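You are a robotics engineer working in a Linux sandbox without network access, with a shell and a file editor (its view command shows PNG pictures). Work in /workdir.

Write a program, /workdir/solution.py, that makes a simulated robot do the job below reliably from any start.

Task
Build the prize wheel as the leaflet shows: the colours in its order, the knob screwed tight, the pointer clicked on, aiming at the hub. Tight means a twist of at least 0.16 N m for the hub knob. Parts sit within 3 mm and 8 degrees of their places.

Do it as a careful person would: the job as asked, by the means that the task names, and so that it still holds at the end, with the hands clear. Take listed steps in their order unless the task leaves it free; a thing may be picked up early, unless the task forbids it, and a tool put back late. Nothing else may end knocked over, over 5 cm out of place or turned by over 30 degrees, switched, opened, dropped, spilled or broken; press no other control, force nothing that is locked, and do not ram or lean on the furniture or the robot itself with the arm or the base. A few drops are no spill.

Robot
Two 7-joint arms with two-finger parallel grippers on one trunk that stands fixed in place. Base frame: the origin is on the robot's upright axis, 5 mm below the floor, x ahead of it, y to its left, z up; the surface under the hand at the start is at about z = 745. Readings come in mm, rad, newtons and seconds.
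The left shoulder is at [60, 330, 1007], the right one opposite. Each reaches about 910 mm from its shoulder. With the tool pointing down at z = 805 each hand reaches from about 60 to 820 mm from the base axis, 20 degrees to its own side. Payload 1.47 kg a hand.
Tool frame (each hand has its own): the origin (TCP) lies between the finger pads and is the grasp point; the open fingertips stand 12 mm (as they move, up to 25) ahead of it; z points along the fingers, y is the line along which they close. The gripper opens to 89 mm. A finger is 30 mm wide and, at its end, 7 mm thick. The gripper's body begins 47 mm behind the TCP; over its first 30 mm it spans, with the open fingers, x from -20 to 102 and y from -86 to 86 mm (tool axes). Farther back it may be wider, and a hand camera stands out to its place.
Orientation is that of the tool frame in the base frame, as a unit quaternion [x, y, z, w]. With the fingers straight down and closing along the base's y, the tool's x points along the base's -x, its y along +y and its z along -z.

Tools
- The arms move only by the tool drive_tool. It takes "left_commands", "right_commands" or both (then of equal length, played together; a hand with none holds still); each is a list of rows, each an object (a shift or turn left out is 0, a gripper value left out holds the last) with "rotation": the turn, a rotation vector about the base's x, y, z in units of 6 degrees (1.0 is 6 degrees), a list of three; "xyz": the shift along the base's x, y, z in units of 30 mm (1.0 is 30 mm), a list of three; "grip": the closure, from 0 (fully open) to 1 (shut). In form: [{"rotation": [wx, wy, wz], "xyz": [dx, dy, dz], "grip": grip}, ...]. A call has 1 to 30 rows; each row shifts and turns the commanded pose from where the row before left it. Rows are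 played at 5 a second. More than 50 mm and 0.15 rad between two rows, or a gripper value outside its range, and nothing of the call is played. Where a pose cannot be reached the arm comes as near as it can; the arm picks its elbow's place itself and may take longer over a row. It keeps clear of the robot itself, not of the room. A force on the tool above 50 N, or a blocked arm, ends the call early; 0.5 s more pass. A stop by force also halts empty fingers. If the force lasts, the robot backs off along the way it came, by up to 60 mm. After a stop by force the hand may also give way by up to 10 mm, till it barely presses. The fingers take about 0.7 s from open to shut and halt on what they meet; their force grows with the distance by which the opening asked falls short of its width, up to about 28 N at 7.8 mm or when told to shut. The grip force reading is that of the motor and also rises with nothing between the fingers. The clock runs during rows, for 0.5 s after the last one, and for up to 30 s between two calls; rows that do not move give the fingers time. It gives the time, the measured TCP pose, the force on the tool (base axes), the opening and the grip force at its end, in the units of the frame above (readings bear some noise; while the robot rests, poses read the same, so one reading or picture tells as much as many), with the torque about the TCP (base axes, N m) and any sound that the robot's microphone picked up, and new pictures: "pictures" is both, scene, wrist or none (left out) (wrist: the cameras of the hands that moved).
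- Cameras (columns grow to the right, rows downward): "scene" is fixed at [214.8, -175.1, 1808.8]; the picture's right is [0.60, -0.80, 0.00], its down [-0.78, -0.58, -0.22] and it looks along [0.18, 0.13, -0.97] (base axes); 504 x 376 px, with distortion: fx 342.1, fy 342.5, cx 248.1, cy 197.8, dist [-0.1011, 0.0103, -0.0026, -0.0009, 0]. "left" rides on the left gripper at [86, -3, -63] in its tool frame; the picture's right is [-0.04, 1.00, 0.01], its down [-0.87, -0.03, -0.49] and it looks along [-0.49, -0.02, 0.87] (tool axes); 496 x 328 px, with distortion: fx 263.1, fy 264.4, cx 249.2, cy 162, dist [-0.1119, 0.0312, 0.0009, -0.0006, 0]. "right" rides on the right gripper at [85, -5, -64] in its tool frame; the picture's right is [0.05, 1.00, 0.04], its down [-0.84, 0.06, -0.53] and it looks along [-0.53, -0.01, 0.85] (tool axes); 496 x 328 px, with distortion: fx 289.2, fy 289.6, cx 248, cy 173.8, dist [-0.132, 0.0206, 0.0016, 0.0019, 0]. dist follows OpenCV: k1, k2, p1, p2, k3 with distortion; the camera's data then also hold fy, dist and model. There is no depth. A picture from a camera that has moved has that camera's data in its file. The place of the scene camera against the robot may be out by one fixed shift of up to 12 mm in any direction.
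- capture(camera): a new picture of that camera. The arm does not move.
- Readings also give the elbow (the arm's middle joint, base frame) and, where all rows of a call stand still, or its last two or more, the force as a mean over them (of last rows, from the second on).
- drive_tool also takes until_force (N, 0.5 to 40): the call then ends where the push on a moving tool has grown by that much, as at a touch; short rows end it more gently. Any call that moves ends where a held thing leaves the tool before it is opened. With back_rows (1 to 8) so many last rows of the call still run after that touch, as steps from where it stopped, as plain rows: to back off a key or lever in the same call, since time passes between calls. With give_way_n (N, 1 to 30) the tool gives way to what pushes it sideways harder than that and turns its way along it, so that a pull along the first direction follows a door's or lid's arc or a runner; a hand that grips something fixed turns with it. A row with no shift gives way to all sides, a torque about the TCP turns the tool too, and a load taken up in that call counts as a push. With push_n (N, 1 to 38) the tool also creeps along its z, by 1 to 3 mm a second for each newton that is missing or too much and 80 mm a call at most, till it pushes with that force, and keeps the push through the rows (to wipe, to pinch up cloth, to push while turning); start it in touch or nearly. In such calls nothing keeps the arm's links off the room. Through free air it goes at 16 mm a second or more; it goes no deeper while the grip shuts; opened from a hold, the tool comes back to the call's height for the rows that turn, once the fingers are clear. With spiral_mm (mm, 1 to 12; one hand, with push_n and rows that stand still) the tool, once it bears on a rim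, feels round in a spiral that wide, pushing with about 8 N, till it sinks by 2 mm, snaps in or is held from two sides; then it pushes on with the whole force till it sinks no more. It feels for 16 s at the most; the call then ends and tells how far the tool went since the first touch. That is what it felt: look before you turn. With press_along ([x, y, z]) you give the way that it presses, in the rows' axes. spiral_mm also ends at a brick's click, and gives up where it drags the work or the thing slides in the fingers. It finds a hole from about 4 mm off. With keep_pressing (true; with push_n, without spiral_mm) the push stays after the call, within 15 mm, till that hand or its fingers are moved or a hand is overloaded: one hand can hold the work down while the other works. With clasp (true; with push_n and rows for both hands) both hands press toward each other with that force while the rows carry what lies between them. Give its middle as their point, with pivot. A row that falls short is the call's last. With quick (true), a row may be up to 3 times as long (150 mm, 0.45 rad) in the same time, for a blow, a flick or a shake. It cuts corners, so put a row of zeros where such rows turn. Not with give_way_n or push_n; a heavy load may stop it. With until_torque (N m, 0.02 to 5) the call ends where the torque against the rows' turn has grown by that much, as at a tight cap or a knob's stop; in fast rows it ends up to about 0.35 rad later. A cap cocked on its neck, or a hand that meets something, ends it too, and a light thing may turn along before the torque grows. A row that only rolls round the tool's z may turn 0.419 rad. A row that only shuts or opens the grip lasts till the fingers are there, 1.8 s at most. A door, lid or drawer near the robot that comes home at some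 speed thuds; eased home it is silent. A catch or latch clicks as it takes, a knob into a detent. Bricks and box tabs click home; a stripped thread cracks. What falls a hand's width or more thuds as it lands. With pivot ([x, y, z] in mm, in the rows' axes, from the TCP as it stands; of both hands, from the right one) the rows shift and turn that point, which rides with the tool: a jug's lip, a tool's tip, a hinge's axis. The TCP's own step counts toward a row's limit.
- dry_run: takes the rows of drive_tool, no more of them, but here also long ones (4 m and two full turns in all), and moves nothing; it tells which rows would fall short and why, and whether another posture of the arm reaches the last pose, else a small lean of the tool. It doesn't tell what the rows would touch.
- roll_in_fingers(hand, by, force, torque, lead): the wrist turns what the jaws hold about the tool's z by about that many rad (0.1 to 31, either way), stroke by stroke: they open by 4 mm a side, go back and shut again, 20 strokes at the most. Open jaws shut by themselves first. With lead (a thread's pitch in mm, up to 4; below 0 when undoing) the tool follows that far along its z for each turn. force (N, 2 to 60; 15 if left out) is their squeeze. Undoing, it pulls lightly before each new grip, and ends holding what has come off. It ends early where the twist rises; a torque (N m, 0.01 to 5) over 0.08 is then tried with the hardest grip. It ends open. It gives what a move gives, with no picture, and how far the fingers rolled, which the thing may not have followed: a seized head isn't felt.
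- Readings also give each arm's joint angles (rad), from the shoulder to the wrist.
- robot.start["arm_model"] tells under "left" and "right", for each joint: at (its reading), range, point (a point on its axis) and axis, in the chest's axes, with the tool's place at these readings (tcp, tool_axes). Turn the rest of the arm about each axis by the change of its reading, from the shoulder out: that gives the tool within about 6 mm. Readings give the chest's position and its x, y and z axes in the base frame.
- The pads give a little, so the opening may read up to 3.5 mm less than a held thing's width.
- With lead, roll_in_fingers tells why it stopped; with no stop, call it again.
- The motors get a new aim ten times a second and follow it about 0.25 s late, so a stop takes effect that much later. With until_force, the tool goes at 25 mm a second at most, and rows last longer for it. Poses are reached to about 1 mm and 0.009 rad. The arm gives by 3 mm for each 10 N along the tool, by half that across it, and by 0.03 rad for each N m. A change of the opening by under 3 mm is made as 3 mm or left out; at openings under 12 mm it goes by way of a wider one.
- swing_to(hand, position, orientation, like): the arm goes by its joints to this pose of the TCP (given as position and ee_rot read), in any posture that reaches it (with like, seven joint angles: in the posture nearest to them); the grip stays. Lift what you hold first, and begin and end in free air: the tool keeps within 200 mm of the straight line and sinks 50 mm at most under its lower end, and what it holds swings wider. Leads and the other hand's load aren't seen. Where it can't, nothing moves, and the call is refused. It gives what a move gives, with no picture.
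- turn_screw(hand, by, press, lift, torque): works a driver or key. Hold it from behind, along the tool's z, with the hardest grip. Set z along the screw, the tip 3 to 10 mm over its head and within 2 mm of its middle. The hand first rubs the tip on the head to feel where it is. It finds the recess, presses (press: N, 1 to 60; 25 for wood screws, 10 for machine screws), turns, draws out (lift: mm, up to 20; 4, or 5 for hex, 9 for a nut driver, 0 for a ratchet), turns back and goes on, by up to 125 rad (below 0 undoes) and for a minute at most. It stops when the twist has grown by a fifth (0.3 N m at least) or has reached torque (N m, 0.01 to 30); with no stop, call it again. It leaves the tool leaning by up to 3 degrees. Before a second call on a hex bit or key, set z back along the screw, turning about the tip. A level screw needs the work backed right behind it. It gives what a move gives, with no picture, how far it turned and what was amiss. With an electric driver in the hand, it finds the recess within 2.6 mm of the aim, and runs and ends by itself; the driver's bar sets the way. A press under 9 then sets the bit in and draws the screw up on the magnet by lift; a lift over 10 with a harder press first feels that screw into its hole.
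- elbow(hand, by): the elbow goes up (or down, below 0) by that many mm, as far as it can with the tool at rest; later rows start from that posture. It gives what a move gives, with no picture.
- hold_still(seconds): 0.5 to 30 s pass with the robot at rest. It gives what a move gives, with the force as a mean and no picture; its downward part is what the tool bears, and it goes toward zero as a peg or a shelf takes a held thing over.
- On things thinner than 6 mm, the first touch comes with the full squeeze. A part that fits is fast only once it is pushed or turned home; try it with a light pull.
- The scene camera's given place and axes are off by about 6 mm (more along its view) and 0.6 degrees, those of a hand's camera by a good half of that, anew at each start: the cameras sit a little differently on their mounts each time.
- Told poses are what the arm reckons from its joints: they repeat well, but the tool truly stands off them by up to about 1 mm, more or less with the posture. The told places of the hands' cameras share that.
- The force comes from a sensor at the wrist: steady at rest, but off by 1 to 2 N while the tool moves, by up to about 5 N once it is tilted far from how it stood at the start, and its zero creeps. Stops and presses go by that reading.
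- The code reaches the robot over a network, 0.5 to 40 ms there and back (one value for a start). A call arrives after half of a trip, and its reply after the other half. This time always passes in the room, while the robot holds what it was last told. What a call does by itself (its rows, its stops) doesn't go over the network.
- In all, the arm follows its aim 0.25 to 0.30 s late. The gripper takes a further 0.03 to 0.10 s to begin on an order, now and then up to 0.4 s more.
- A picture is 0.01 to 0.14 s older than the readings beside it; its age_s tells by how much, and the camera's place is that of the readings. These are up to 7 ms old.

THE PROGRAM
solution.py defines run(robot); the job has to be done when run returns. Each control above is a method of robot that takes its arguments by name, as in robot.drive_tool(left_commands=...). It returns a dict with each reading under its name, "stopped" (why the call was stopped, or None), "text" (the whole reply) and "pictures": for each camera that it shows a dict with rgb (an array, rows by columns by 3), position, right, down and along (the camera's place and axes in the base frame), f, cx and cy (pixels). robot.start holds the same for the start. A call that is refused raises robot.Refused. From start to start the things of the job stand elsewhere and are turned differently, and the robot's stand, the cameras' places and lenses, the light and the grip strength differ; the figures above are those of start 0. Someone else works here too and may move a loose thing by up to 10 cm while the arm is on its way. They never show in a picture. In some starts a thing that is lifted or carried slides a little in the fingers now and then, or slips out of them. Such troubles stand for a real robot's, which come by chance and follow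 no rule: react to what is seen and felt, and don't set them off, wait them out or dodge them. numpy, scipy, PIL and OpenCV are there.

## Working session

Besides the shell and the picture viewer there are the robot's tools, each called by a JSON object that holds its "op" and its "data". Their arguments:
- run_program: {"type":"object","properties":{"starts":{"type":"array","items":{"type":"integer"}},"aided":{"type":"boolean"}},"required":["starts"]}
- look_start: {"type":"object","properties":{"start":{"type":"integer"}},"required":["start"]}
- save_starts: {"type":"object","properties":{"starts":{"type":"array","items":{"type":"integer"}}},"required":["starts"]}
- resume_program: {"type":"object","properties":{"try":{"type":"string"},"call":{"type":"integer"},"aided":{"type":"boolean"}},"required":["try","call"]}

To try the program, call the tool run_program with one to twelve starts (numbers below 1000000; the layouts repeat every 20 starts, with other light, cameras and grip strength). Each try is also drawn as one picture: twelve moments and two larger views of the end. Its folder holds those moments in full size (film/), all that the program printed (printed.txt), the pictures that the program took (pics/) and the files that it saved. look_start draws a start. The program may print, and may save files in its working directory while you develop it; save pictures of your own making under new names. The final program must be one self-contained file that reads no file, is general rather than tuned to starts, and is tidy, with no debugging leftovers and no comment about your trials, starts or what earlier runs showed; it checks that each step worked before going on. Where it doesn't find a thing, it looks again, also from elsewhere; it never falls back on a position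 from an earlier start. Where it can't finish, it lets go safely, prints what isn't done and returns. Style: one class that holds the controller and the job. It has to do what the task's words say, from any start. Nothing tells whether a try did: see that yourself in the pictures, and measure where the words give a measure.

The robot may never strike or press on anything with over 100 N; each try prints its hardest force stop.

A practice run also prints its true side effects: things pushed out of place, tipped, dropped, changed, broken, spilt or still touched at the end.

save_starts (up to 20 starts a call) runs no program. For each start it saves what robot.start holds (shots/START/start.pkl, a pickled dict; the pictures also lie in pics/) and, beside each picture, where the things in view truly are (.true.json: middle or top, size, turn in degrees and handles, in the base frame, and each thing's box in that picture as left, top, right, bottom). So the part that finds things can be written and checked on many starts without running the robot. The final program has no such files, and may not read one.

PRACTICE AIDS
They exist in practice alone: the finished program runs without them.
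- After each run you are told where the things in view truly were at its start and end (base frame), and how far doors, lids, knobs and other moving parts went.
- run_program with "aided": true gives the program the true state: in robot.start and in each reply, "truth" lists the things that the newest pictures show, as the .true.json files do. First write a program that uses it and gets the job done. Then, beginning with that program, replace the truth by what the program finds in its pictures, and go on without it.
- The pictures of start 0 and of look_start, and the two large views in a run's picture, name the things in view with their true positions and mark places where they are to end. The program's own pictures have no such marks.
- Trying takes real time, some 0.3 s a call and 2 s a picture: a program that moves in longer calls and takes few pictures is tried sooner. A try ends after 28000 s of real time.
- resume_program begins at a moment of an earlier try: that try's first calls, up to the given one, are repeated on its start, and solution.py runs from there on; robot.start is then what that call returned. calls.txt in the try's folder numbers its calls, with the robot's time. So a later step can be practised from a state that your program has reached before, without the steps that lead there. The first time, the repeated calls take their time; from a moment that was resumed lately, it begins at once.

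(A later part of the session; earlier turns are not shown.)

{"op": "run_program", "data": {"starts": [17,4,11,14,15,16,19,2], "aided": true}}

```text
start 17: the program ran to its end; ended at 823 s after 410 calls; force stops 0; side effects: none; picture: runs/022_start17/film.png
truly, at the start (base frame, mm): wheel stand middle [403.0, 7.0, 783.0], turned -66.0 degrees; bearing ring middle [524.0, 212.0, 754.0], turned 126.0 degrees; wheel disc middle [340.0, 268.0, 763.0], turned -51.0 degrees; red prize wedge middle [669.0, -238.0, 751.0], turned 176.0 degrees; purple prize wedge middle [458.0, -173.0, 761.0], turned -94.0 degrees; blue prize wedge middle [363.0, -219.0, 761.0], turned -81.0 degrees; orange prize wedge middle [624.0, -364.0, 751.0], turned 119.0 degrees; green prize wedge middle [507.0, -331.0, 761.0], turned 55.0 degrees; yellow prize wedge middle [326.0, -305.0, 761.0], turned -152.0 degrees; hub knob middle [553.0, 345.0, 758.0], turned -154.0 degrees; wheel pointer middle [607.0, 149.0, 744.0], turned 98.0 degrees; wheel parts board middle [447.0, 6.0, 743.0], turned -86.0 degrees; wheel leaflet middle [748.0, 58.0, 867.0], turned -83.0 degrees
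truly, at the end (base frame, mm): wheel stand middle [400.0, 8.0, 783.0], turned -67.0 degrees; wheel disc middle [376.0, -2.0, 792.0], turned -67.0 degrees; red prize wedge middle [422.0, 17.0, 794.0], turned -67.0 degrees; purple prize wedge middle [416.0, -32.0, 794.0], turned -127.0 degrees; blue prize wedge middle [371.0, -52.0, 794.0], turned 173.0 degrees; orange prize wedge middle [331.0, -22.0, 794.0], turned 113.0 degrees; green prize wedge middle [336.0, 28.0, 794.0], turned 53.0 degrees; yellow prize wedge middle [382.0, 48.0, 794.0], turned -6.0 degrees; hub knob middle [376.0, -2.0, 818.0], turned 45.0 degrees; wheel pointer middle [465.0, 36.0, 800.0], turned -68.0 degrees; green staff t-shirt middle [659.0, 608.0, 779.0], its own corners (two of the hem, then the upper outer ends) [[733.0, 506.0, 740.0], [539.0, 614.0, 740.0], [546.0, 597.0, 757.0], [712.0, 614.0, 739.0]], the middle of its top edge [582.0, 657.0, 749.0], 14% lying open
the wheel is built: red, purple, blue, orange, green, yellow

start 4: the program ran to its end; ended at 711 s after 364 calls; force stops 0; side effects: none; picture: runs/022_start4/film.png
truly, at the start (base frame, mm): wheel stand middle [549.0, 132.0, 790.0], turned -102.0 degrees; bearing ring middle [583.0, 295.0, 761.0], turned -128.0 degrees; wheel disc middle [385.0, 405.0, 770.0], turned -68.0 degrees; blue prize wedge middle [650.0, -174.0, 768.0], turned -61.0 degrees; purple prize wedge middle [749.0, -137.0, 758.0], turned 100.0 degrees; yellow prize wedge middle [417.0, -245.0, 768.0], turned -15.0 degrees; orange prize wedge middle [615.0, -74.0, 768.0], turned -167.0 degrees; green prize wedge middle [532.0, -192.0, 768.0], turned 142.0 degrees; red prize wedge middle [448.0, -68.0, 768.0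], turned 4.0 degrees; hub knob middle [607.0, 368.0, 766.0], turned 102.0 degrees; wheel pointer middle [641.0, 220.0, 764.0], turned 144.0 degrees; wheel parts board middle [508.0, 113.0, 750.0], turned -82.0 degrees; wheel leaflet middle [790.0, 227.0, 873.0], turned -88.0 degrees
truly, at the end (base frame, mm): wheel stand middle [547.0, 133.0, 790.0], turned -102.0 degrees; wheel disc middle [522.0, 138.0, 799.0], turned -42.0 degrees; blue prize wedge middle [571.0, 128.0, 801.0], turned -102.0 degrees; purple prize wedge middle [538.0, 91.0, 801.0], turned -162.0 degrees; yellow prize wedge middle [489.0, 102.0, 801.0], turned 137.0 degrees; orange prize wedge middle [474.0, 149.0, 801.0], turned 77.0 degrees; green prize wedge middle [507.0, 186.0, 801.0], turned 18.0 degrees; red prize wedge middle [556.0, 176.0, 801.0], turned -42.0 degrees; hub knob middle [522.0, 138.0, 825.0], turned 104.0 degrees; wheel pointer middle [616.0, 117.0, 807.0], turned -102.0 degrees; wheel parts board middle [508.0, 113.0, 750.0], turned -82.0 degrees
the wheel is built: blue, purple, yellow, orange, green, red

start 11: the program ran to its end; ended at 960 s after 484 calls; force stops 0; side effects: none; picture: runs/022_start11/film.png
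truly, at the start (base frame, mm): wheel stand middle [586.0, 68.0, 786.0], turned -90.0 degrees; bearing ring middle [785.0, 281.0, 746.0], turned -91.0 degrees; wheel disc middle [514.0, 366.0, 765.0], turned 24.0 degrees; purple prize wedge middle [651.0, -101.0, 762.0], turned 40.0 degrees; red prize wedge middle [485.0, -225.0, 762.0], turned -63.0 degrees; yellow prize wedge middle [406.0, -201.0, 762.0], turned -34.0 degrees; orange prize wedge middle [589.0, -315.0, 753.0], turned -127.0 degrees; green prize wedge middle [534.0, -117.0, 762.0], turned 123.0 degrees; blue prize wedge middle [437.0, -95.0, 762.0], turned -109.0 degrees; hub knob middle [701.0, 358.0, 760.0], turned 63.0 degrees; wheel pointer middle [633.0, 188.0, 758.0], turned -44.0 degrees; wheel parts board middle [570.0, 78.0, 745.0], turned -102.0 degrees
truly, at the end (base frame, mm): wheel stand middle [586.0, 68.0, 786.0], turned -90.0 degrees; wheel disc middle [559.0, 68.0, 794.0], turned 30.0 degrees; purple prize wedge middle [611.0, 68.0, 797.0], turned -90.0 degrees; red prize wedge middle [585.0, 23.0, 797.0], turned -150.0 degrees; yellow prize wedge middle [534.0, 23.0, 797.0], turned 150.0 degrees; orange prize wedge middle [508.0, 68.0, 797.0], turned 90.0 degrees; green prize wedge middle [533.0, 113.0, 797.0], turned 30.0 degrees; blue prize wedge middle [585.0, 113.0, 797.0], turned -30.0 degrees; hub knob middle [559.0, 68.0, 822.0], turned 129.0 degrees; wheel pointer middle [659.0, 68.0, 803.0], turned -89.0 degrees
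the right hand was held up (stopped in row 6 (right hand): the held thing left the tool; the commanded pose is now the measured one)
the fingers shut to 0.0 mm, which is not the orange
the green did not sink into its pocket
the right hand did not arrive (out of reach)
the right hand did not arrive (out of reach)
the wheel is built: purple, red, yellow, orange, green, blue

start 14: the program ran to its end; ended at 783 s after 406 calls; force stops 0; side effects: none; picture: runs/022_start14/film.png
truly, at the start (base frame, mm): wheel stand middle [488.0, -32.0, 786.0], turned -90.0 degrees; bearing ring middle [612.0, 214.0, 755.0], turned -35.0 degrees; wheel disc middle [381.0, 227.0, 765.0], turned 52.0 degrees; purple prize wedge middle [459.0, -336.0, 762.0], turned -179.0 degrees; red prize wedge middle [485.0, -205.0, 762.0], turned -114.0 degrees; yellow prize wedge middle [337.0, -426.0, 753.0], turned -27.0 degrees; orange prize wedge middle [631.0, -347.0, 760.0], turned 8.0 degrees; green prize wedge middle [581.0, -171.0, 762.0], turned 118.0 degrees; blue prize wedge middle [293.0, -256.0, 757.0], turned -25.0 degrees; hub knob middle [568.0, 251.0, 760.0], turned -49.0 degrees; wheel pointer middle [583.0, 115.0, 758.0], turned 149.0 degrees; wheel parts board middle [476.0, -37.0, 744.0], turned -91.0 degrees
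truly, at the end (base frame, mm): wheel stand middle [485.0, -34.0, 786.0], turned -93.0 degrees; wheel disc middle [458.0, -33.0, 795.0], turned 28.0 degrees; purple prize wedge middle [511.0, -35.0, 797.0], turned -92.0 degrees; red prize wedge middle [483.0, -79.0, 797.0], turned -152.0 degrees; yellow prize wedge middle [431.0, -77.0, 797.0], turned 148.0 degrees; orange prize wedge middle [407.0, -31.0, 797.0], turned 87.0 degrees; green prize wedge middle [433.0, 14.0, 797.0], turned 28.0 degrees; blue prize wedge middle [486.0, 12.0, 797.0], turned -32.0 degrees; hub knob middle [458.0, -33.0, 823.0], turned 112.0 degrees; wheel pointer middle [560.0, -38.0, 804.0], turned -92.0 degrees; green staff t-shirt middle [743.0, 534.0, 780.0], its own corners (two of the hem, then the upper outer ends) [[807.0, 426.0, 741.0], [624.0, 551.0, 741.0], [630.0, 534.0, 758.0], [796.0, 536.0, 740.0]], the middle of its top edge [671.0, 591.0, 751.0], 14% lying open
the wheel is built: purple, red, yellow, orange, green, blue

start 15: the program ran to its end; ended at 714 s after 367 calls; force stops 0; side effects: none; picture: runs/022_start15/film.png
truly, at the start (base frame, mm): wheel stand middle [478.0, 165.0, 789.0], turned -76.0 degrees; bearing ring middle [448.0, 557.0, 748.0], turned -137.0 degrees; wheel disc middle [337.0, 326.0, 768.0], turned -113.0 degrees; red prize wedge middle [612.0, -38.0, 765.0], turned -69.0 degrees; yellow prize wedge middle [463.0, -37.0, 765.0], turned -2.0 degrees; purple prize wedge middle [412.0, -164.0, 765.0], turned 150.0 degrees; orange prize wedge middle [654.0, -120.0, 765.0], turned -116.0 degrees; green prize wedge middle [551.0, -203.0, 762.0], turned 45.0 degrees; blue prize wedge middle [366.0, -5.0, 765.0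], turned 28.0 degrees; hub knob middle [586.0, 454.0, 753.0], turned -7.0 degrees; wheel pointer middle [539.0, 281.0, 761.0], turned 30.0 degrees; wheel parts board middle [471.0, 159.0, 747.0], turned -78.0 degrees; wheel leaflet middle [753.0, 183.0, 866.0], turned -80.0 degrees
truly, at the end (base frame, mm): wheel stand middle [479.0, 166.0, 789.0], turned -76.0 degrees; wheel disc middle [453.0, 160.0, 797.0], turned -137.0 degrees; red prize wedge middle [503.0, 172.0, 800.0], turned -77.0 degrees; yellow prize wedge middle [488.0, 122.0, 800.0], turned -137.0 degrees; purple prize wedge middle [438.0, 110.0, 800.0], turned 163.0 degrees; orange prize wedge middle [403.0, 148.0, 800.0], turned 103.0 degrees; green prize wedge middle [417.0, 198.0, 800.0], turned 43.0 degrees; blue prize wedge middle [468.0, 211.0, 800.0], turned -16.0 degrees; hub knob middle [453.0, 160.0, 825.0], turned 11.0 degrees; wheel pointer middle [550.0, 183.0, 806.0], turned -75.0 degrees; wheel parts board middle [471.0, 159.0, 747.0], turned -78.0 degrees
the right hand was held up (stopped in row 6 (right hand): the held thing left the tool; the commanded pose is now the measured one)
the wheel is built: red, yellow, purple, orange, green, blue

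start 16: the program ran to its end; ended at 775 s after 388 calls; force stops 0; side effects: none; picture: runs/022_start16/film.png
truly, at the start (base frame, mm): wheel stand middle [573.0, 52.0, 789.0], turned -62.0 degrees; bearing ring middle [619.0, 463.0, 746.0], turned -111.0 degrees; wheel disc middle [404.0, 336.0, 767.0], turned -4.0 degrees; red prize wedge middle [574.0, -121.0, 764.0], turned -108.0 degrees; purple prize wedge middle [676.0, -96.0, 764.0], turned -64.0 degrees; blue prize wedge middle [753.0, -243.0, 764.0], turned 111.0 degrees; orange prize wedge middle [591.0, -234.0, 764.0], turned 7.0 degrees; green prize wedge middle [487.0, -285.0, 764.0], turned -52.0 degrees; yellow prize wedge middle [471.0, -155.0, 764.0], turned -156.0 degrees; hub knob middle [692.0, 394.0, 751.0], turned -155.0 degrees; wheel pointer middle [647.0, 205.0, 759.0], turned 165.0 degrees; wheel parts board middle [568.0, 55.0, 744.0], turned -80.0 degrees
truly, at the end (base frame, mm): wheel stand middle [573.0, 52.0, 789.0], turned -62.0 degrees; wheel disc middle [548.0, 38.0, 799.0], turned -1.0 degrees; red prize wedge middle [597.0, 65.0, 801.0], turned -61.0 degrees; purple prize wedge middle [596.0, 9.0, 801.0], turned -121.0 degrees; blue prize wedge middle [547.0, -18.0, 801.0], turned 178.0 degrees; orange prize wedge middle [498.0, 11.0, 801.0], turned 119.0 degrees; green prize wedge middle [499.0, 68.0, 801.0], turned 59.0 degrees; yellow prize wedge middle [549.0, 95.0, 801.0], turned 0.0 degrees; hub knob middle [548.0, 38.0, 829.0], turned -145.0 degrees; wheel pointer middle [644.0, 89.0, 809.0], turned -62.0 degrees
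the wheel is built: red, purple, blue, orange, green, yellow

start 19: the program ran to its end; ended at 759 s after 393 calls; force stops 0; side effects: none; picture: runs/022_start19/film.png
truly, at the start (base frame, mm): wheel stand middle [587.0, 36.0, 780.0], turned -105.0 degrees; bearing ring middle [710.0, 344.0, 747.0], turned 114.0 degrees; wheel disc middle [496.0, 251.0, 758.0], turned 27.0 degrees; blue prize wedge middle [490.0, -284.0, 755.0], turned 153.0 degrees; purple prize wedge middle [534.0, -184.0, 755.0], turned -122.0 degrees; yellow prize wedge middle [413.0, -327.0, 755.0], turned -81.0 degrees; orange prize wedge middle [637.0, -294.0, 755.0], turned 123.0 degrees; green prize wedge middle [421.0, -226.0, 755.0], turned -15.0 degrees; red prize wedge middle [721.0, -275.0, 746.0], turned 61.0 degrees; hub knob middle [763.0, 229.0, 743.0], turned -160.0 degrees; wheel pointer middle [689.0, 170.0, 750.0], turned -39.0 degrees; wheel parts board middle [551.0, 9.0, 736.0], turned -95.0 degrees
truly, at the end (base frame, mm): wheel stand middle [587.0, 35.0, 780.0], turned -105.0 degrees; wheel disc middle [560.0, 43.0, 789.0], turned 14.0 degrees; blue prize wedge middle [612.0, 28.0, 791.0], turned -105.0 degrees; purple prize wedge middle [574.0, -10.0, 791.0], turned -165.0 degrees; yellow prize wedge middle [521.0, 5.0, 791.0], turned 134.0 degrees; orange prize wedge middle [508.0, 57.0, 791.0], turned 75.0 degrees; green prize wedge middle [547.0, 96.0, 791.0], turned 14.0 degrees; red prize wedge middle [599.0, 81.0, 791.0], turned -46.0 degrees; hub knob middle [560.0, 43.0, 818.0], turned 34.0 degrees; wheel pointer middle [661.0, 15.0, 798.0], turned -106.0 degrees
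the right hand was held up (stopped in row 4 (right hand): the held thing left the tool; the commanded pose is now the measured one)
the wheel is built: blue, purple, yellow, orange, green, red

start 2: the program ran to its end; ended at 814 s after 418 calls; force stops 0; side effects: none; picture: runs/022_start2/film.png
truly, at the start (base frame, mm): wheel stand middle [524.0, -6.0, 797.0], turned -84.0 degrees; bearing ring middle [756.0, 190.0, 754.0], turned -177.0 degrees; wheel disc middle [495.0, 277.0, 774.0], turned 135.0 degrees; purple prize wedge middle [326.0, -160.0, 772.0], turned -62.0 degrees; red prize wedge middle [650.0, -392.0, 762.0], turned 81.0 degrees; blue prize wedge middle [506.0, -314.0, 772.0], turned -170.0 degrees; orange prize wedge middle [519.0, -156.0, 772.0], turned -61.0 degrees; green prize wedge middle [400.0, -339.0, 772.0], turned 113.0 degrees; yellow prize wedge middle [297.0, -302.0, 772.0], turned -94.0 degrees; hub knob middle [633.0, 260.0, 769.0], turned 100.0 degrees; wheel pointer middle [709.0, 205.0, 754.0], turned 23.0 degrees; wheel parts board middle [489.0, -19.0, 752.0], turned -99.0 degrees; wheel leaflet middle [765.0, -93.0, 876.0], turned -97.0 degrees
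truly, at the end (base frame, mm): wheel stand middle [524.0, -6.0, 797.0], turned -85.0 degrees; wheel disc middle [495.0, -8.0, 807.0], turned 156.0 degrees; purple prize wedge middle [552.0, -2.0, 809.0], turned -83.0 degrees; red prize wedge middle [528.0, -53.0, 809.0], turned -144.0 degrees; blue prize wedge middle [473.0, -60.0, 809.0], turned 156.0 degrees; orange prize wedge middle [440.0, -15.0, 809.0], turned 96.0 degrees; green prize wedge middle [462.0, 37.0, 809.0], turned 36.0 degrees; yellow prize wedge middle [518.0, 44.0, 809.0], turned -24.0 degrees; hub knob middle [495.0, -9.0, 837.0], turned 69.0 degrees; wheel pointer middle [604.0, 2.0, 816.0], turned -84.0 degrees
the wheel is built: purple, red, blue, orange, green, yellow
```

```bash
cd /workdir && ls && wc -l src/*.py && cat dev/sm.sh
```

```text
build.sh
dev
pics
py
runs
shots
solution.py
src
start0
tmp
  252 src/00_head.py
  153 src/10_move.py
   69 src/20_sight.py
  127 src/30_fit.py
   75 src/40_spot.py
  210 src/50_look.py
  488 src/60_wheel.py
    3 src/99_run.py
 1377 total
#!/bin/bash
# summary of the logs of one run number
for d in /workdir/runs/$1_*; do echo "## $(basename $d): $(grep -h rss $d/log.txt) low:$(grep -h lowered $d/log.txt | awk '{printf " %s%s",substr($4,1,2),$5}') snap: $(grep -B1 'heard: snap' $d/log.txt | grep press | sed 's/.*\] \[//') $(grep -h SCREWED $d/log.txt | sed 's/.*yaw//')"
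grep -E "SETBACK|UNWIND|SET DOWN|FIND|spiral|heard: [^s]|left the|leant|out of reach|\] scan [a-z]* [12]" $d/log.txt | cut -c1-${2:-170}; done
```

```bash
cd /workdir && cat src/00_head.py src/10_move.py
```

```text
"""Builds the prize wheel in the leaflet's order: ring, disc, knob, six wedges, pointer.

Parts are found in the hand cameras' pictures and located by fitting their edges. Lengths are in
mm, angles in rad, and poses are 4 x 4 matrices in the base frame.
"""
from contextlib import suppress
from itertools import product
from types import SimpleNamespace as Record

import cv2
import numpy as np
from numpy import radians
from numpy.linalg import inv, norm
from scipy.optimize import linear_sum_assignment
from scipy.spatial import ConvexHull
from scipy.spatial.transform import Rotation

SIDE = {"left": 1, "right": -1}
OTHER = {"left": "right", "right": "left"}
UP = np.array([0.0, 0.0, 1.0])
FULL_OPENING = 89.0
MAP_PITCH = 1.5
CAMERA_SLACK, ARM_SLACK, EDGE_SLACK = (3.0, 3.0, 5.0, 0.005, 0.005, 0.005), 0.2, 1.0
WRIST_BACK, WRIST_ASIDE, WRIST_REACH, WRIST_TRAVEL = 247.0, 76.0, 648.0, 500.0
PARK_POSTURE, JOINT_END = [0.3, -0.52, -0.5, 2.3, -0.25, 1.31, -1.48], 2.85


def frame(at=(0, 0, 0), turn=(0, 0, 0)):
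    pose = np.eye(4)
    pose[:3, :3] = Rotation.from_rotvec(turn).as_matrix()
    pose[:3, 3] = at
    return pose


def spin(angle):
    return frame(turn=(0, 0, angle))


def raised(pose, height):
    return frame(height * UP) @ pose


def carry(pose, points):
    return np.asarray(points) @ pose[:3, :3].T + pose[:3, 3]


def steps_of(pose):
    """The shift and the rotation vector of a pose."""
    return np.r_[pose[:3, 3], Rotation.from_matrix(pose[:3, :3]).as_rotvec()]


def steps_between(pose, other):
    return np.r_[(other - pose)[:3, 3], steps_of(other @ inv(pose))[3:]]


def nudged(pose, shift=(0, 0, 0), turn=(0, 0, 0)):
    """A pose shifted, and turned about its own origin, along the outer axes."""
    return frame(pose[:3, 3] + shift, turn) @ frame(-pose[:3, 3]) @ pose


def arc(pose, pivot, angle):
    """Poses on the way as a pose turns about the upright axis through another's origin."""
    return [frame(pivot[:3, 3], turn * UP) @ frame(-pivot[:3, 3]) @ pose for turn in np.linspace(0, angle, 7)[1:]]


def wrap(angle, period=2 * np.pi):
    return (angle + period / 2) % period - period / 2


def all_round(count):
    return np.arange(count) * 2 * np.pi / count


def bearing(vector):
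    return np.arctan2(vector[1], vector[0])


def unit(vector):
    return vector / max(norm(vector), 1e-9)


def tipping(axis):
    """The shortest rotation vector that takes the vertical to an axis."""
    return unit(np.cross(UP, axis)) * np.arccos(np.clip(axis[2], -1, 1))


def tilt_of(pose):
    return np.arccos(np.clip(pose[2, 2], -1, 1))


def quarter_turns(pose):
    """0 for a part that stands upright, 1 for one on its side, 2 for one on its head."""
    return round(tilt_of(pose) / radians(95))


def yaw_of(pose):
    return bearing(Rotation.from_rotvec(-tipping(pose[:3, 2])).apply(pose[:3, 0].copy()))


def lathe(profile, at=(0, 0), sides=32):
    """Corners of a turned solid whose profile is a list of (radius, height)."""
    return np.array([[at[0] + r * np.cos(a), at[1] + r * np.sin(a), z] for r, z in profile for a in all_round(sides)])


def prism(outline, low, high):
    return np.array([[x, y, z] for x, y in outline for z in (low, high)], float)


def block(xs, ys, zs):
    return np.array(list(product(xs, ys, zs)), float)


def lattice(ranges, gap):
    return block(*(np.linspace(low, high, 2 + int((high - low) / gap)) for low, high in ranges))


def fingertip(opening):
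    """How far the fingertips stand ahead of the TCP; they swing on a 55 mm link."""
    return np.sqrt(55.0 ** 2 - (opening / 2 - 9.0) ** 2) - 30.0


def sample(image, pixels):
    pixels = pixels.astype(np.float32)
    return cv2.remap(image, pixels[..., 0], pixels[..., 1], cv2.INTER_LINEAR, borderMode=cv2.BORDER_REPLICATE)


def tint_of(rgb, light=1.0):
    level = np.log(np.asarray(rgb, np.float32) + 8)
    return np.stack([level[..., 0] - level[..., 1], level[..., 1] - level[..., 2], level.max(-1) - np.log(light + 8)], -1)


def kind_of(name):
    return "wedge" if name in COLOURS else name


def hand_for(name):
    return "right" if name in COLOURS else "left"


def peaks(score, floor, width):
    """Rows and columns of the local maxima above a floor."""
    score = score.astype(np.float32)
    return np.argwhere((score > floor) & (score == cv2.dilate(score, np.ones((width, width), np.uint8))))


def pocket(index, size=1.0):
    """A wedge's pose in the disc's frame; the pockets count clockwise."""
    return spin(-index * np.pi / 3) @ frame(size * np.array([0, PEG_OUT, POCKET_FLOOR]))


def make_grip(hold, depth, width, lean=0.0, spare=3.0):
    """A grip down the z of a frame, with the fingertips some depth past its origin; they may stop short by spare."""
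    pose = hold @ FINGERS_DOWN @ frame((depth - fingertip(width)) * UP)
    return Record(pose=pose, middle=hold[:3, 3], width=width, lean=lean, spare=spare)


def make_body(kind, pose, slack, held=False):
    """A part to be fitted; slack is how far it may shift and turn. A held part's pose is in the tool frame."""
    return Record(kind=kind, pose=pose, guess=pose, slack=np.array(slack, float), held=held, score=0.0, seen=0)


def place_of(body, view):
    return view.tool @ body.pose if body.held else body.pose


FINGERS_DOWN = frame(turn=(0, np.pi, 0))
HAND_BODY = np.concatenate([lattice(ranges, 40) for ranges in (
    ((-22, 22), (-58, 58), (-80, -47)), ((20, 112), (-45, 45), (-125, -47)), ((-50, 50), (-55, 55), (-250, -80)))])

# The kit at its nominal size. Each part's origin is at its foot, on the axis by which it is gripped.
# The stand's post and a wedge's rim lie along +y, the pointer's tip along -y.
BASE_TOP, RING_HEIGHT, KNOB_SEAT = 17.2, 11.9, 61.0
POCKET_FLOOR, PEG_OUT, POST_OUT, POINTER_SEAT = 4.5, 72.0, 109.6, 44.6
THREAD_PITCH, KNOB_TORQUE, PRESS_LIMIT = 1.25, 0.21, 42.0
SEAT_TOLERANCE, TURN_TOLERANCE, ATTEMPTS = 3.0, radians(6), 6
WEDGE_OUTLINE = ([(82.6 * np.sin(a), 82.6 * np.cos(a) - 70.9) for a in np.linspace(-0.501, 0.501, 13)]
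                 + [(7.9, -53.5), (-7.9, -53.5)])
WEDGE_FACE = lattice(((-12, 12), (-40, -8), (9, 9)), 4)
KIT = {
    "stand": dict(
        solids=[lathe([(70.0, 0.7), (70.3, 11.3), (64.5, 17.4)], sides=96),
                block((-13.3, 13.3), (60, 122.4), (3.0, 10.0)),
                lathe([(4.8, 17.4), (4.8, 60.4)], sides=16),
                lathe([(3.9, 60.4), (3.9, 71.0), (2.9, 72.6)], sides=16),
                lathe([(7.8, 10.8), (7.8, 43.9)], (0, POST_OUT), 24),
                lathe([(3.6, 43.9), (3.6, 55.3), (2.7, 56.2)], (0, POST_OUT), 16)], gap=3.0),
    "disc": dict(
        solids=[lathe([(88.8, 1.9), (88.8, 9.8)], sides=96), lathe([(15.7, POCKET_FLOOR), (15.4, 31.0)])]
        + [carry(spin(k * np.pi / 3), block((15, 84.5), (-1.4, 1.4), (POCKET_FLOOR, 10.6))) for k in range(6)],
        rims=[lathe([(5.2, 31.0)], sides=16), lathe([(84.8, 9.8)], sides=96)], gap=4.0),
    "ring": dict(solids=[lathe([(16.2, -0.5), (16.0, 11.0)])], rims=[lathe([(5.8, 11.0)], sides=16)]),
    "knob": dict(solids=[lathe([(14.6, 0.2), (14.6, 13.6), (13.9, 15.6), (12.1, 17.8), (8.0, 20.5), (3.0, 21.9)])]),
    "pointer": dict(solids=[lathe([(8.6, -0.2), (8.6, 16.8)]), prism([(-6.5, -6), (6.5, -6), (0, -29.0)], 5.7, 13.2)],
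                    rims=[lathe([(3.9, -0.2)], sides=16)]),
    "wedge": dict(solids=[prism(WEDGE_OUTLINE, 0.5, 9.1), lathe([(5.7, 9.1), (5.7, 25.9), (4.8, 26.9)], sides=16)]),
}
PERIOD = {"disc": np.pi / 3, "ring": 1e-6, "knob": 1e-6}
# The middle of a part's plain face as its place along y and its radius, and the height of that middle.
CORE_HEIGHT = 8.5
CORE = {"stand": (0, 45), "disc": (0, 65), "ring": (0, 13), "knob": (0, 8), "pointer": (-2, 4), "wedge": (-17, 20)}

# A part's width where it is gripped, the lowest that the fingertips may come, and the top of that hold.
HOLD = {"ring": (32.7, 1.8, 11.0), "disc": (31.0, 13.5, 30.0), "knob": (29.0, 4.5, 14.5),
        "pointer": (17.3, 3.0, 16.8), "wedge": (11.7, 11.3, 25.9)}
# How far above its place a part first meets the wheel.
ENTRY = {"ring": 55.5, "disc": 43.5, "knob": 11.5, "pointer": 12.0, "wedge": 9.0}
POINTER_LENGTH, POINTER_MIDDLE = 37.6, (0, -10.2, 9.0)
# The ways in which the small parts can lie: upright, on their side, or on their head.
ROLLS = [frame(turn=(0, turn, 0)) for turn in all_round(4)]
RESTS = {"ring": ROLLS[:2], "knob": ROLLS[:3], "pointer": [frame(turn=(0.307 * abs(roll[0, 2]), 0, 0)) @ roll for roll in ROLLS]}

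# The logarithms of red over green, green over blue and brightness over the picture's, with their spreads.
TINTS = {
    "red": ((1.0, 0.35, 0.1), (0.10, 0.20, 0.18)), "orange": ((0.67, 0.85, 0.2), (0.09, 0.28, 0.18)),
    "yellow": ((0.36, 1.25, 0.15), (0.08, 0.30, 0.18)), "green": ((-0.38, 0.68, -0.3), (0.11, 0.12, 0.18)),
    "blue": ((-0.18, -0.26, -0.35), (0.12, 0.12, 0.18)), "purple": ((0.52, -0.31, -0.25), (0.10, 0.12, 0.18)),
    "stand": ((-0.34, 0.28, -0.6), (0.12, 0.12, 0.2)), "disc": ((0.18, 0.2, 0.12), (0.08, 0.09, 0.18)),
    "ring": ((0.28, 0.75, 0.1), (0.13, 0.22, 0.4)), "knob": ((0.2, 0.19, -1.05), (0.10, 0.12, 0.22)),
    "pointer": ((0.95, -0.17, 0.15), (0.15, 0.12, 0.25)),
}
COLOURS = list(TINTS)[:6]

# The leaflet leans back on an easel, whose origin is at the middle of its front foot.
EASEL = [(x, y, z) for y in (-212, 212) for x, z in ((0, 0), (153, 265), (195, 0))]
SHEET = frame(turn=(0, radians(-60), 0)) @ spin(-np.pi / 2)


class PrizeWheelJob:
    """The robot's controller, its sight and the job."""

    def __init__(self, robot):
        self.robot = robot
        self.now = robot.start
        self.shoulder = {hand: np.add(self.now["chest position"], (60, 330 * side, 0)) for hand, side in SIDE.items()}
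        self.aim = {hand: self.tool(hand) for hand in SIDE}
        self.shapes = {kind: self.make_shape(**build) for kind, build in KIT.items()}
        self.camera_error = {hand: np.eye(4) for hand in SIDE}
        self.mounts = {hand: [] for hand in SIDE}
        self.size, self.size_slack = 1.04, 0.05
        self.board = 752.0
        self.leaflet = None
        self.order = []
        self.tints = {name: np.array(middle) for name, (middle, _) in TINTS.items()}
        self.leads = {}
        self.poses = {}
        self.held = {}
        self.vacated = {kind: [] for kind in KIT}
        self.shunned = []
        self.unloaded = np.zeros(3)
        self.clicked = False
        self.built = ["stand"]

    # ------------------------------------------------------------------ moving

    def tool(self, hand):
        return frame(self.now[hand + "_position"], Rotation.from_quat(self.now[hand + "_ee_rot"]).as_rotvec())

    def opening(self, hand):
        return self.now[hand + "_grip_width"]

    def wrist_room(self, hand, pose):
        """The reach that is left at a tool pose, and how far the last joint then is from its ends."""
        out = pose[:3, 3] - WRIST_BACK * pose[:3, 2] - self.shoulder[hand]
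        x, y, along = out @ pose[:3, :3]
        return WRIST_REACH - np.hypot(np.hypot(x, y) - WRIST_ASIDE, along), abs(np.arctan2(y, -x))

    def in_reach(self, hand, pose):
        reach, turn = self.wrist_room(hand, pose)
        return 6 < reach < WRIST_TRAVEL and turn > radians(18) and tilt_of(pose @ FINGERS_DOWN) < radians(58)

    def strain(self, hand, pose):
        """How awkward a tool pose is for the arm."""
        reach, turn = self.wrist_room(hand, pose)
        return (tilt_of(pose @ FINGERS_DOWN) ** 2 + max(0, 0.8 - turn) + max(0, 20 - reach) / 40
                + max(0, reach + 90 - WRIST_TRAVEL) / 150)

    def coordinates(self, hand, pose=None):
        """Position, lean and yaw of a tool pose or of the present aim, wound the way the last joint allows."""
        pose, last_joint = (self.aim[hand], self.now[hand + "_joint angles"][6]) if pose is None else (pose, 0.0)
        upright = pose @ FINGERS_DOWN
        lean, yaw = tipping(upright[:3, 2]), yaw_of(upright)
        x, y, _ = (pose[:3, 3] - self.shoulder[hand]) @ upright[:3, :3]
        heading = bearing(pose[:3, 3] - self.shoulder[hand])
        middle = heading + wrap(yaw + np.arctan2(y, x) - heading) + SIDE[hand] * (np.pi + last_joint)
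        return np.r_[pose[:3, 3], lean, middle + wrap(yaw - middle)]

    def path(self, hand, goals, step):
        """Tool poses in even steps from the present aim through the goals."""
        poses, here = [self.aim[hand]], self.coordinates(hand)
        for goal in goals:
            there = self.coordinates(hand, goal)
            way = there - here
            count = int(max(norm(way[:3]) / step, (norm(way[3:6]) + abs(way[6])) / 0.145) + 0.9999)
            for here in np.linspace(here, there, count + 1)[1:]:
                poses.append(frame(here[:3], here[3:6]) @ spin(here[6]) @ FINGERS_DOWN)
        return poses

    def play(self, hand, rows, **options):
        """Plays rows on one hand; false where the robot stopped them."""
        for first in range(0, len(rows), 30):
            self.now = self.robot.drive_tool(**{hand + "_commands": rows[first:first + 30]}, **options)
            self.clicked |= "heard: snap" in self.now["text"]
            if self.now["stopped"]:
                return False
        return True

    def move(self, hand, *goals, step=45.0, opening=None, **options):
        """Moves the tool through the goals in straight lines; true where it arrived."""
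        poses = self.path(hand, goals, step)
        steps = map(steps_between, poses, poses[1:] + poses[-1:])
        rows = [{"xyz": (step[:3] / 30).tolist(), "rotation": (step[3:] / radians(6)).tolist()} for step in steps]
        if opening is not None:
            rows[0]["grip"] = float(np.clip(1 - opening / FULL_OPENING, 0, 1))
        played = self.play(hand, rows, **options)
        miss = steps_of(inv(goals[-1]) @ self.tool(hand))
        arrived = played and norm(miss[:3]) < 3 and norm(miss[3:]) < radians(1.5)
        self.aim[hand] = goals[-1] @ frame(0.4 * miss[:3], 0.4 * miss[3:]) if arrived else self.tool(hand)
        return arrived

    def shift(self, hand, step):
        """Shifts the aim, whether or not the tool can follow."""
        played = self.play(hand, [{"xyz": (step / 30).tolist()}])
        self.aim[hand] = frame(step) @ self.aim[hand] if played else self.tool(hand)

    def settle(self, hand, goal, within=0.45):
        """Nudges the tool until its fingertips read to be at a goal in free air, and notes the force there."""
        for _ in range(7):
            miss = inv(goal) @ self.tool(hand)
            if norm(carry(miss, (0, 0, 22))[:2]) < within and abs(miss[2, 3]) < 1.5 and norm(steps_of(miss)[3:]) < 0.009:
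                break
            self.reach(hand, goal, step=15.0)
        self.unloaded = self.now[hand + "_force"]

    def reach(self, hand, *goals, **options):
        if not self.move(hand, *goals, **options):
            raise RuntimeError(f"the {hand} hand did not arrive ({self.now['stopped'] or 'out of reach'})")

    def set_opening(self, hand, opening):
        self.play(hand, [{"grip": float(np.clip(1 - opening / FULL_OPENING, 0, 1))}])

    def hand_points(self, pose, opening):
        fingers = [lattice(ranges, 14) for ranges in self.finger_blocks(opening, 0)]
        return carry(pose, np.concatenate(fingers + [HAND_BODY]))

    @staticmethod
    def gap_to(planes, points):
        return min((points @ solid[:, :3].T + solid[:, 3]).max(1).min(initial=99) for solid in planes)

    def clear_of_leaflet(self, points):
        return self.leaflet is None or self.gap_to(self.leaflet.planes, points) > 12

    def clear_of_room(self, pose, opening):
        return carry(pose, HAND_BODY)[:, 2].min() > self.board + 10 and self.clear_of_leaflet(self.hand_points(pose, opening))

    def gap_to_parts(self, points, but=None):
        gaps = [99.0]
        for name, pose in self.poses.items():
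            shape, local = self.shapes[kind_of(name)], carry(inv(pose), points) / self.size
            local = local[((local > shape.corners.min(0) - 15) & (local < shape.corners.max(0) + 15)).all(1)]
            if name != but and len(local):
                gaps.append(self.gap_to(shape.planes, local))
        return min(gaps)

    def route(self, hand, goal, hang=30.0):
        """Way points up, over the parts and past the leaflet to above a goal; hang sticks out below the TCP."""
        here, level = self.aim[hand], self.board + 84 * self.size + 12 + hang
        way = steps_between(here, goal)
        if norm(way[:2]) < 25 and norm(way[3:]) < 0.2 and goal[2, 3] < level:
            return [here]
        start, end = (raised(pose, max(0, level - pose[2, 3])) for pose in (here, goal))
        outline = self.hand_points(np.eye(4), self.opening(hand))
        detours = [[frame((-back, 0, 0)) @ pose for pose in (start, end) if back] for back in (0, 50, 100, 160, 240)]
        detour = min(detours, key=lambda poses: sum(not self.clear_of_leaflet(carry(pose, outline))
                                                    for pose in self.path(hand, [start, *poses, end], 40)))
        return [start, *detour, end]

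    def travel(self, hand, goal, hang=30.0, **options):
        """Takes a hand as near to a goal as it gets, feeling its way down, while the other one keeps away."""
        self.park(OTHER[hand])
        arrived = self.move(hand, *self.route(hand, goal, hang), **options)
        wound_up = np.abs(self.now[hand + "_joint angles"][:5:2]).max() > JOINT_END
        if not self.now["stopped"] and (wound_up or not arrived):
            self.unwind(hand)
            self.move(hand, *self.route(hand, goal, hang))
        if not self.now["stopped"] and norm((goal - self.aim[hand])[:3, 3]) > 3:
            self.move(hand, goal, step=15, until_force=8)
        if self.now["stopped"]:
            raise RuntimeError(f"the {hand} hand was held up ({self.now['stopped']})")

    def park(self, hand):
        side = SIDE[hand]
        home = frame((390, 440 * side, self.board + 270)) @ spin(side * radians(100)) @ FINGERS_DOWN
        if norm((home - self.tool(hand))[:3, 3]) > 20:
            self.move(hand, *self.route(hand, home))

    def unwind(self, hand):
        """Parks an arm with its elbow up, from where its joints have most room."""
        self.park(hand)
        self.now = self.robot.elbow(hand=hand, by=200)
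        if np.abs(np.subtract(self.now[hand + "_joint angles"], PARK_POSTURE)).max() > 1.5:
            with suppress(self.robot.Refused):
                self.now = self.robot.swing_to(hand=hand, position=self.now[hand + "_position"],
                                               orientation=self.now[hand + "_ee_rot"], like=PARK_POSTURE)
        self.aim[hand] = self.tool(hand)
```

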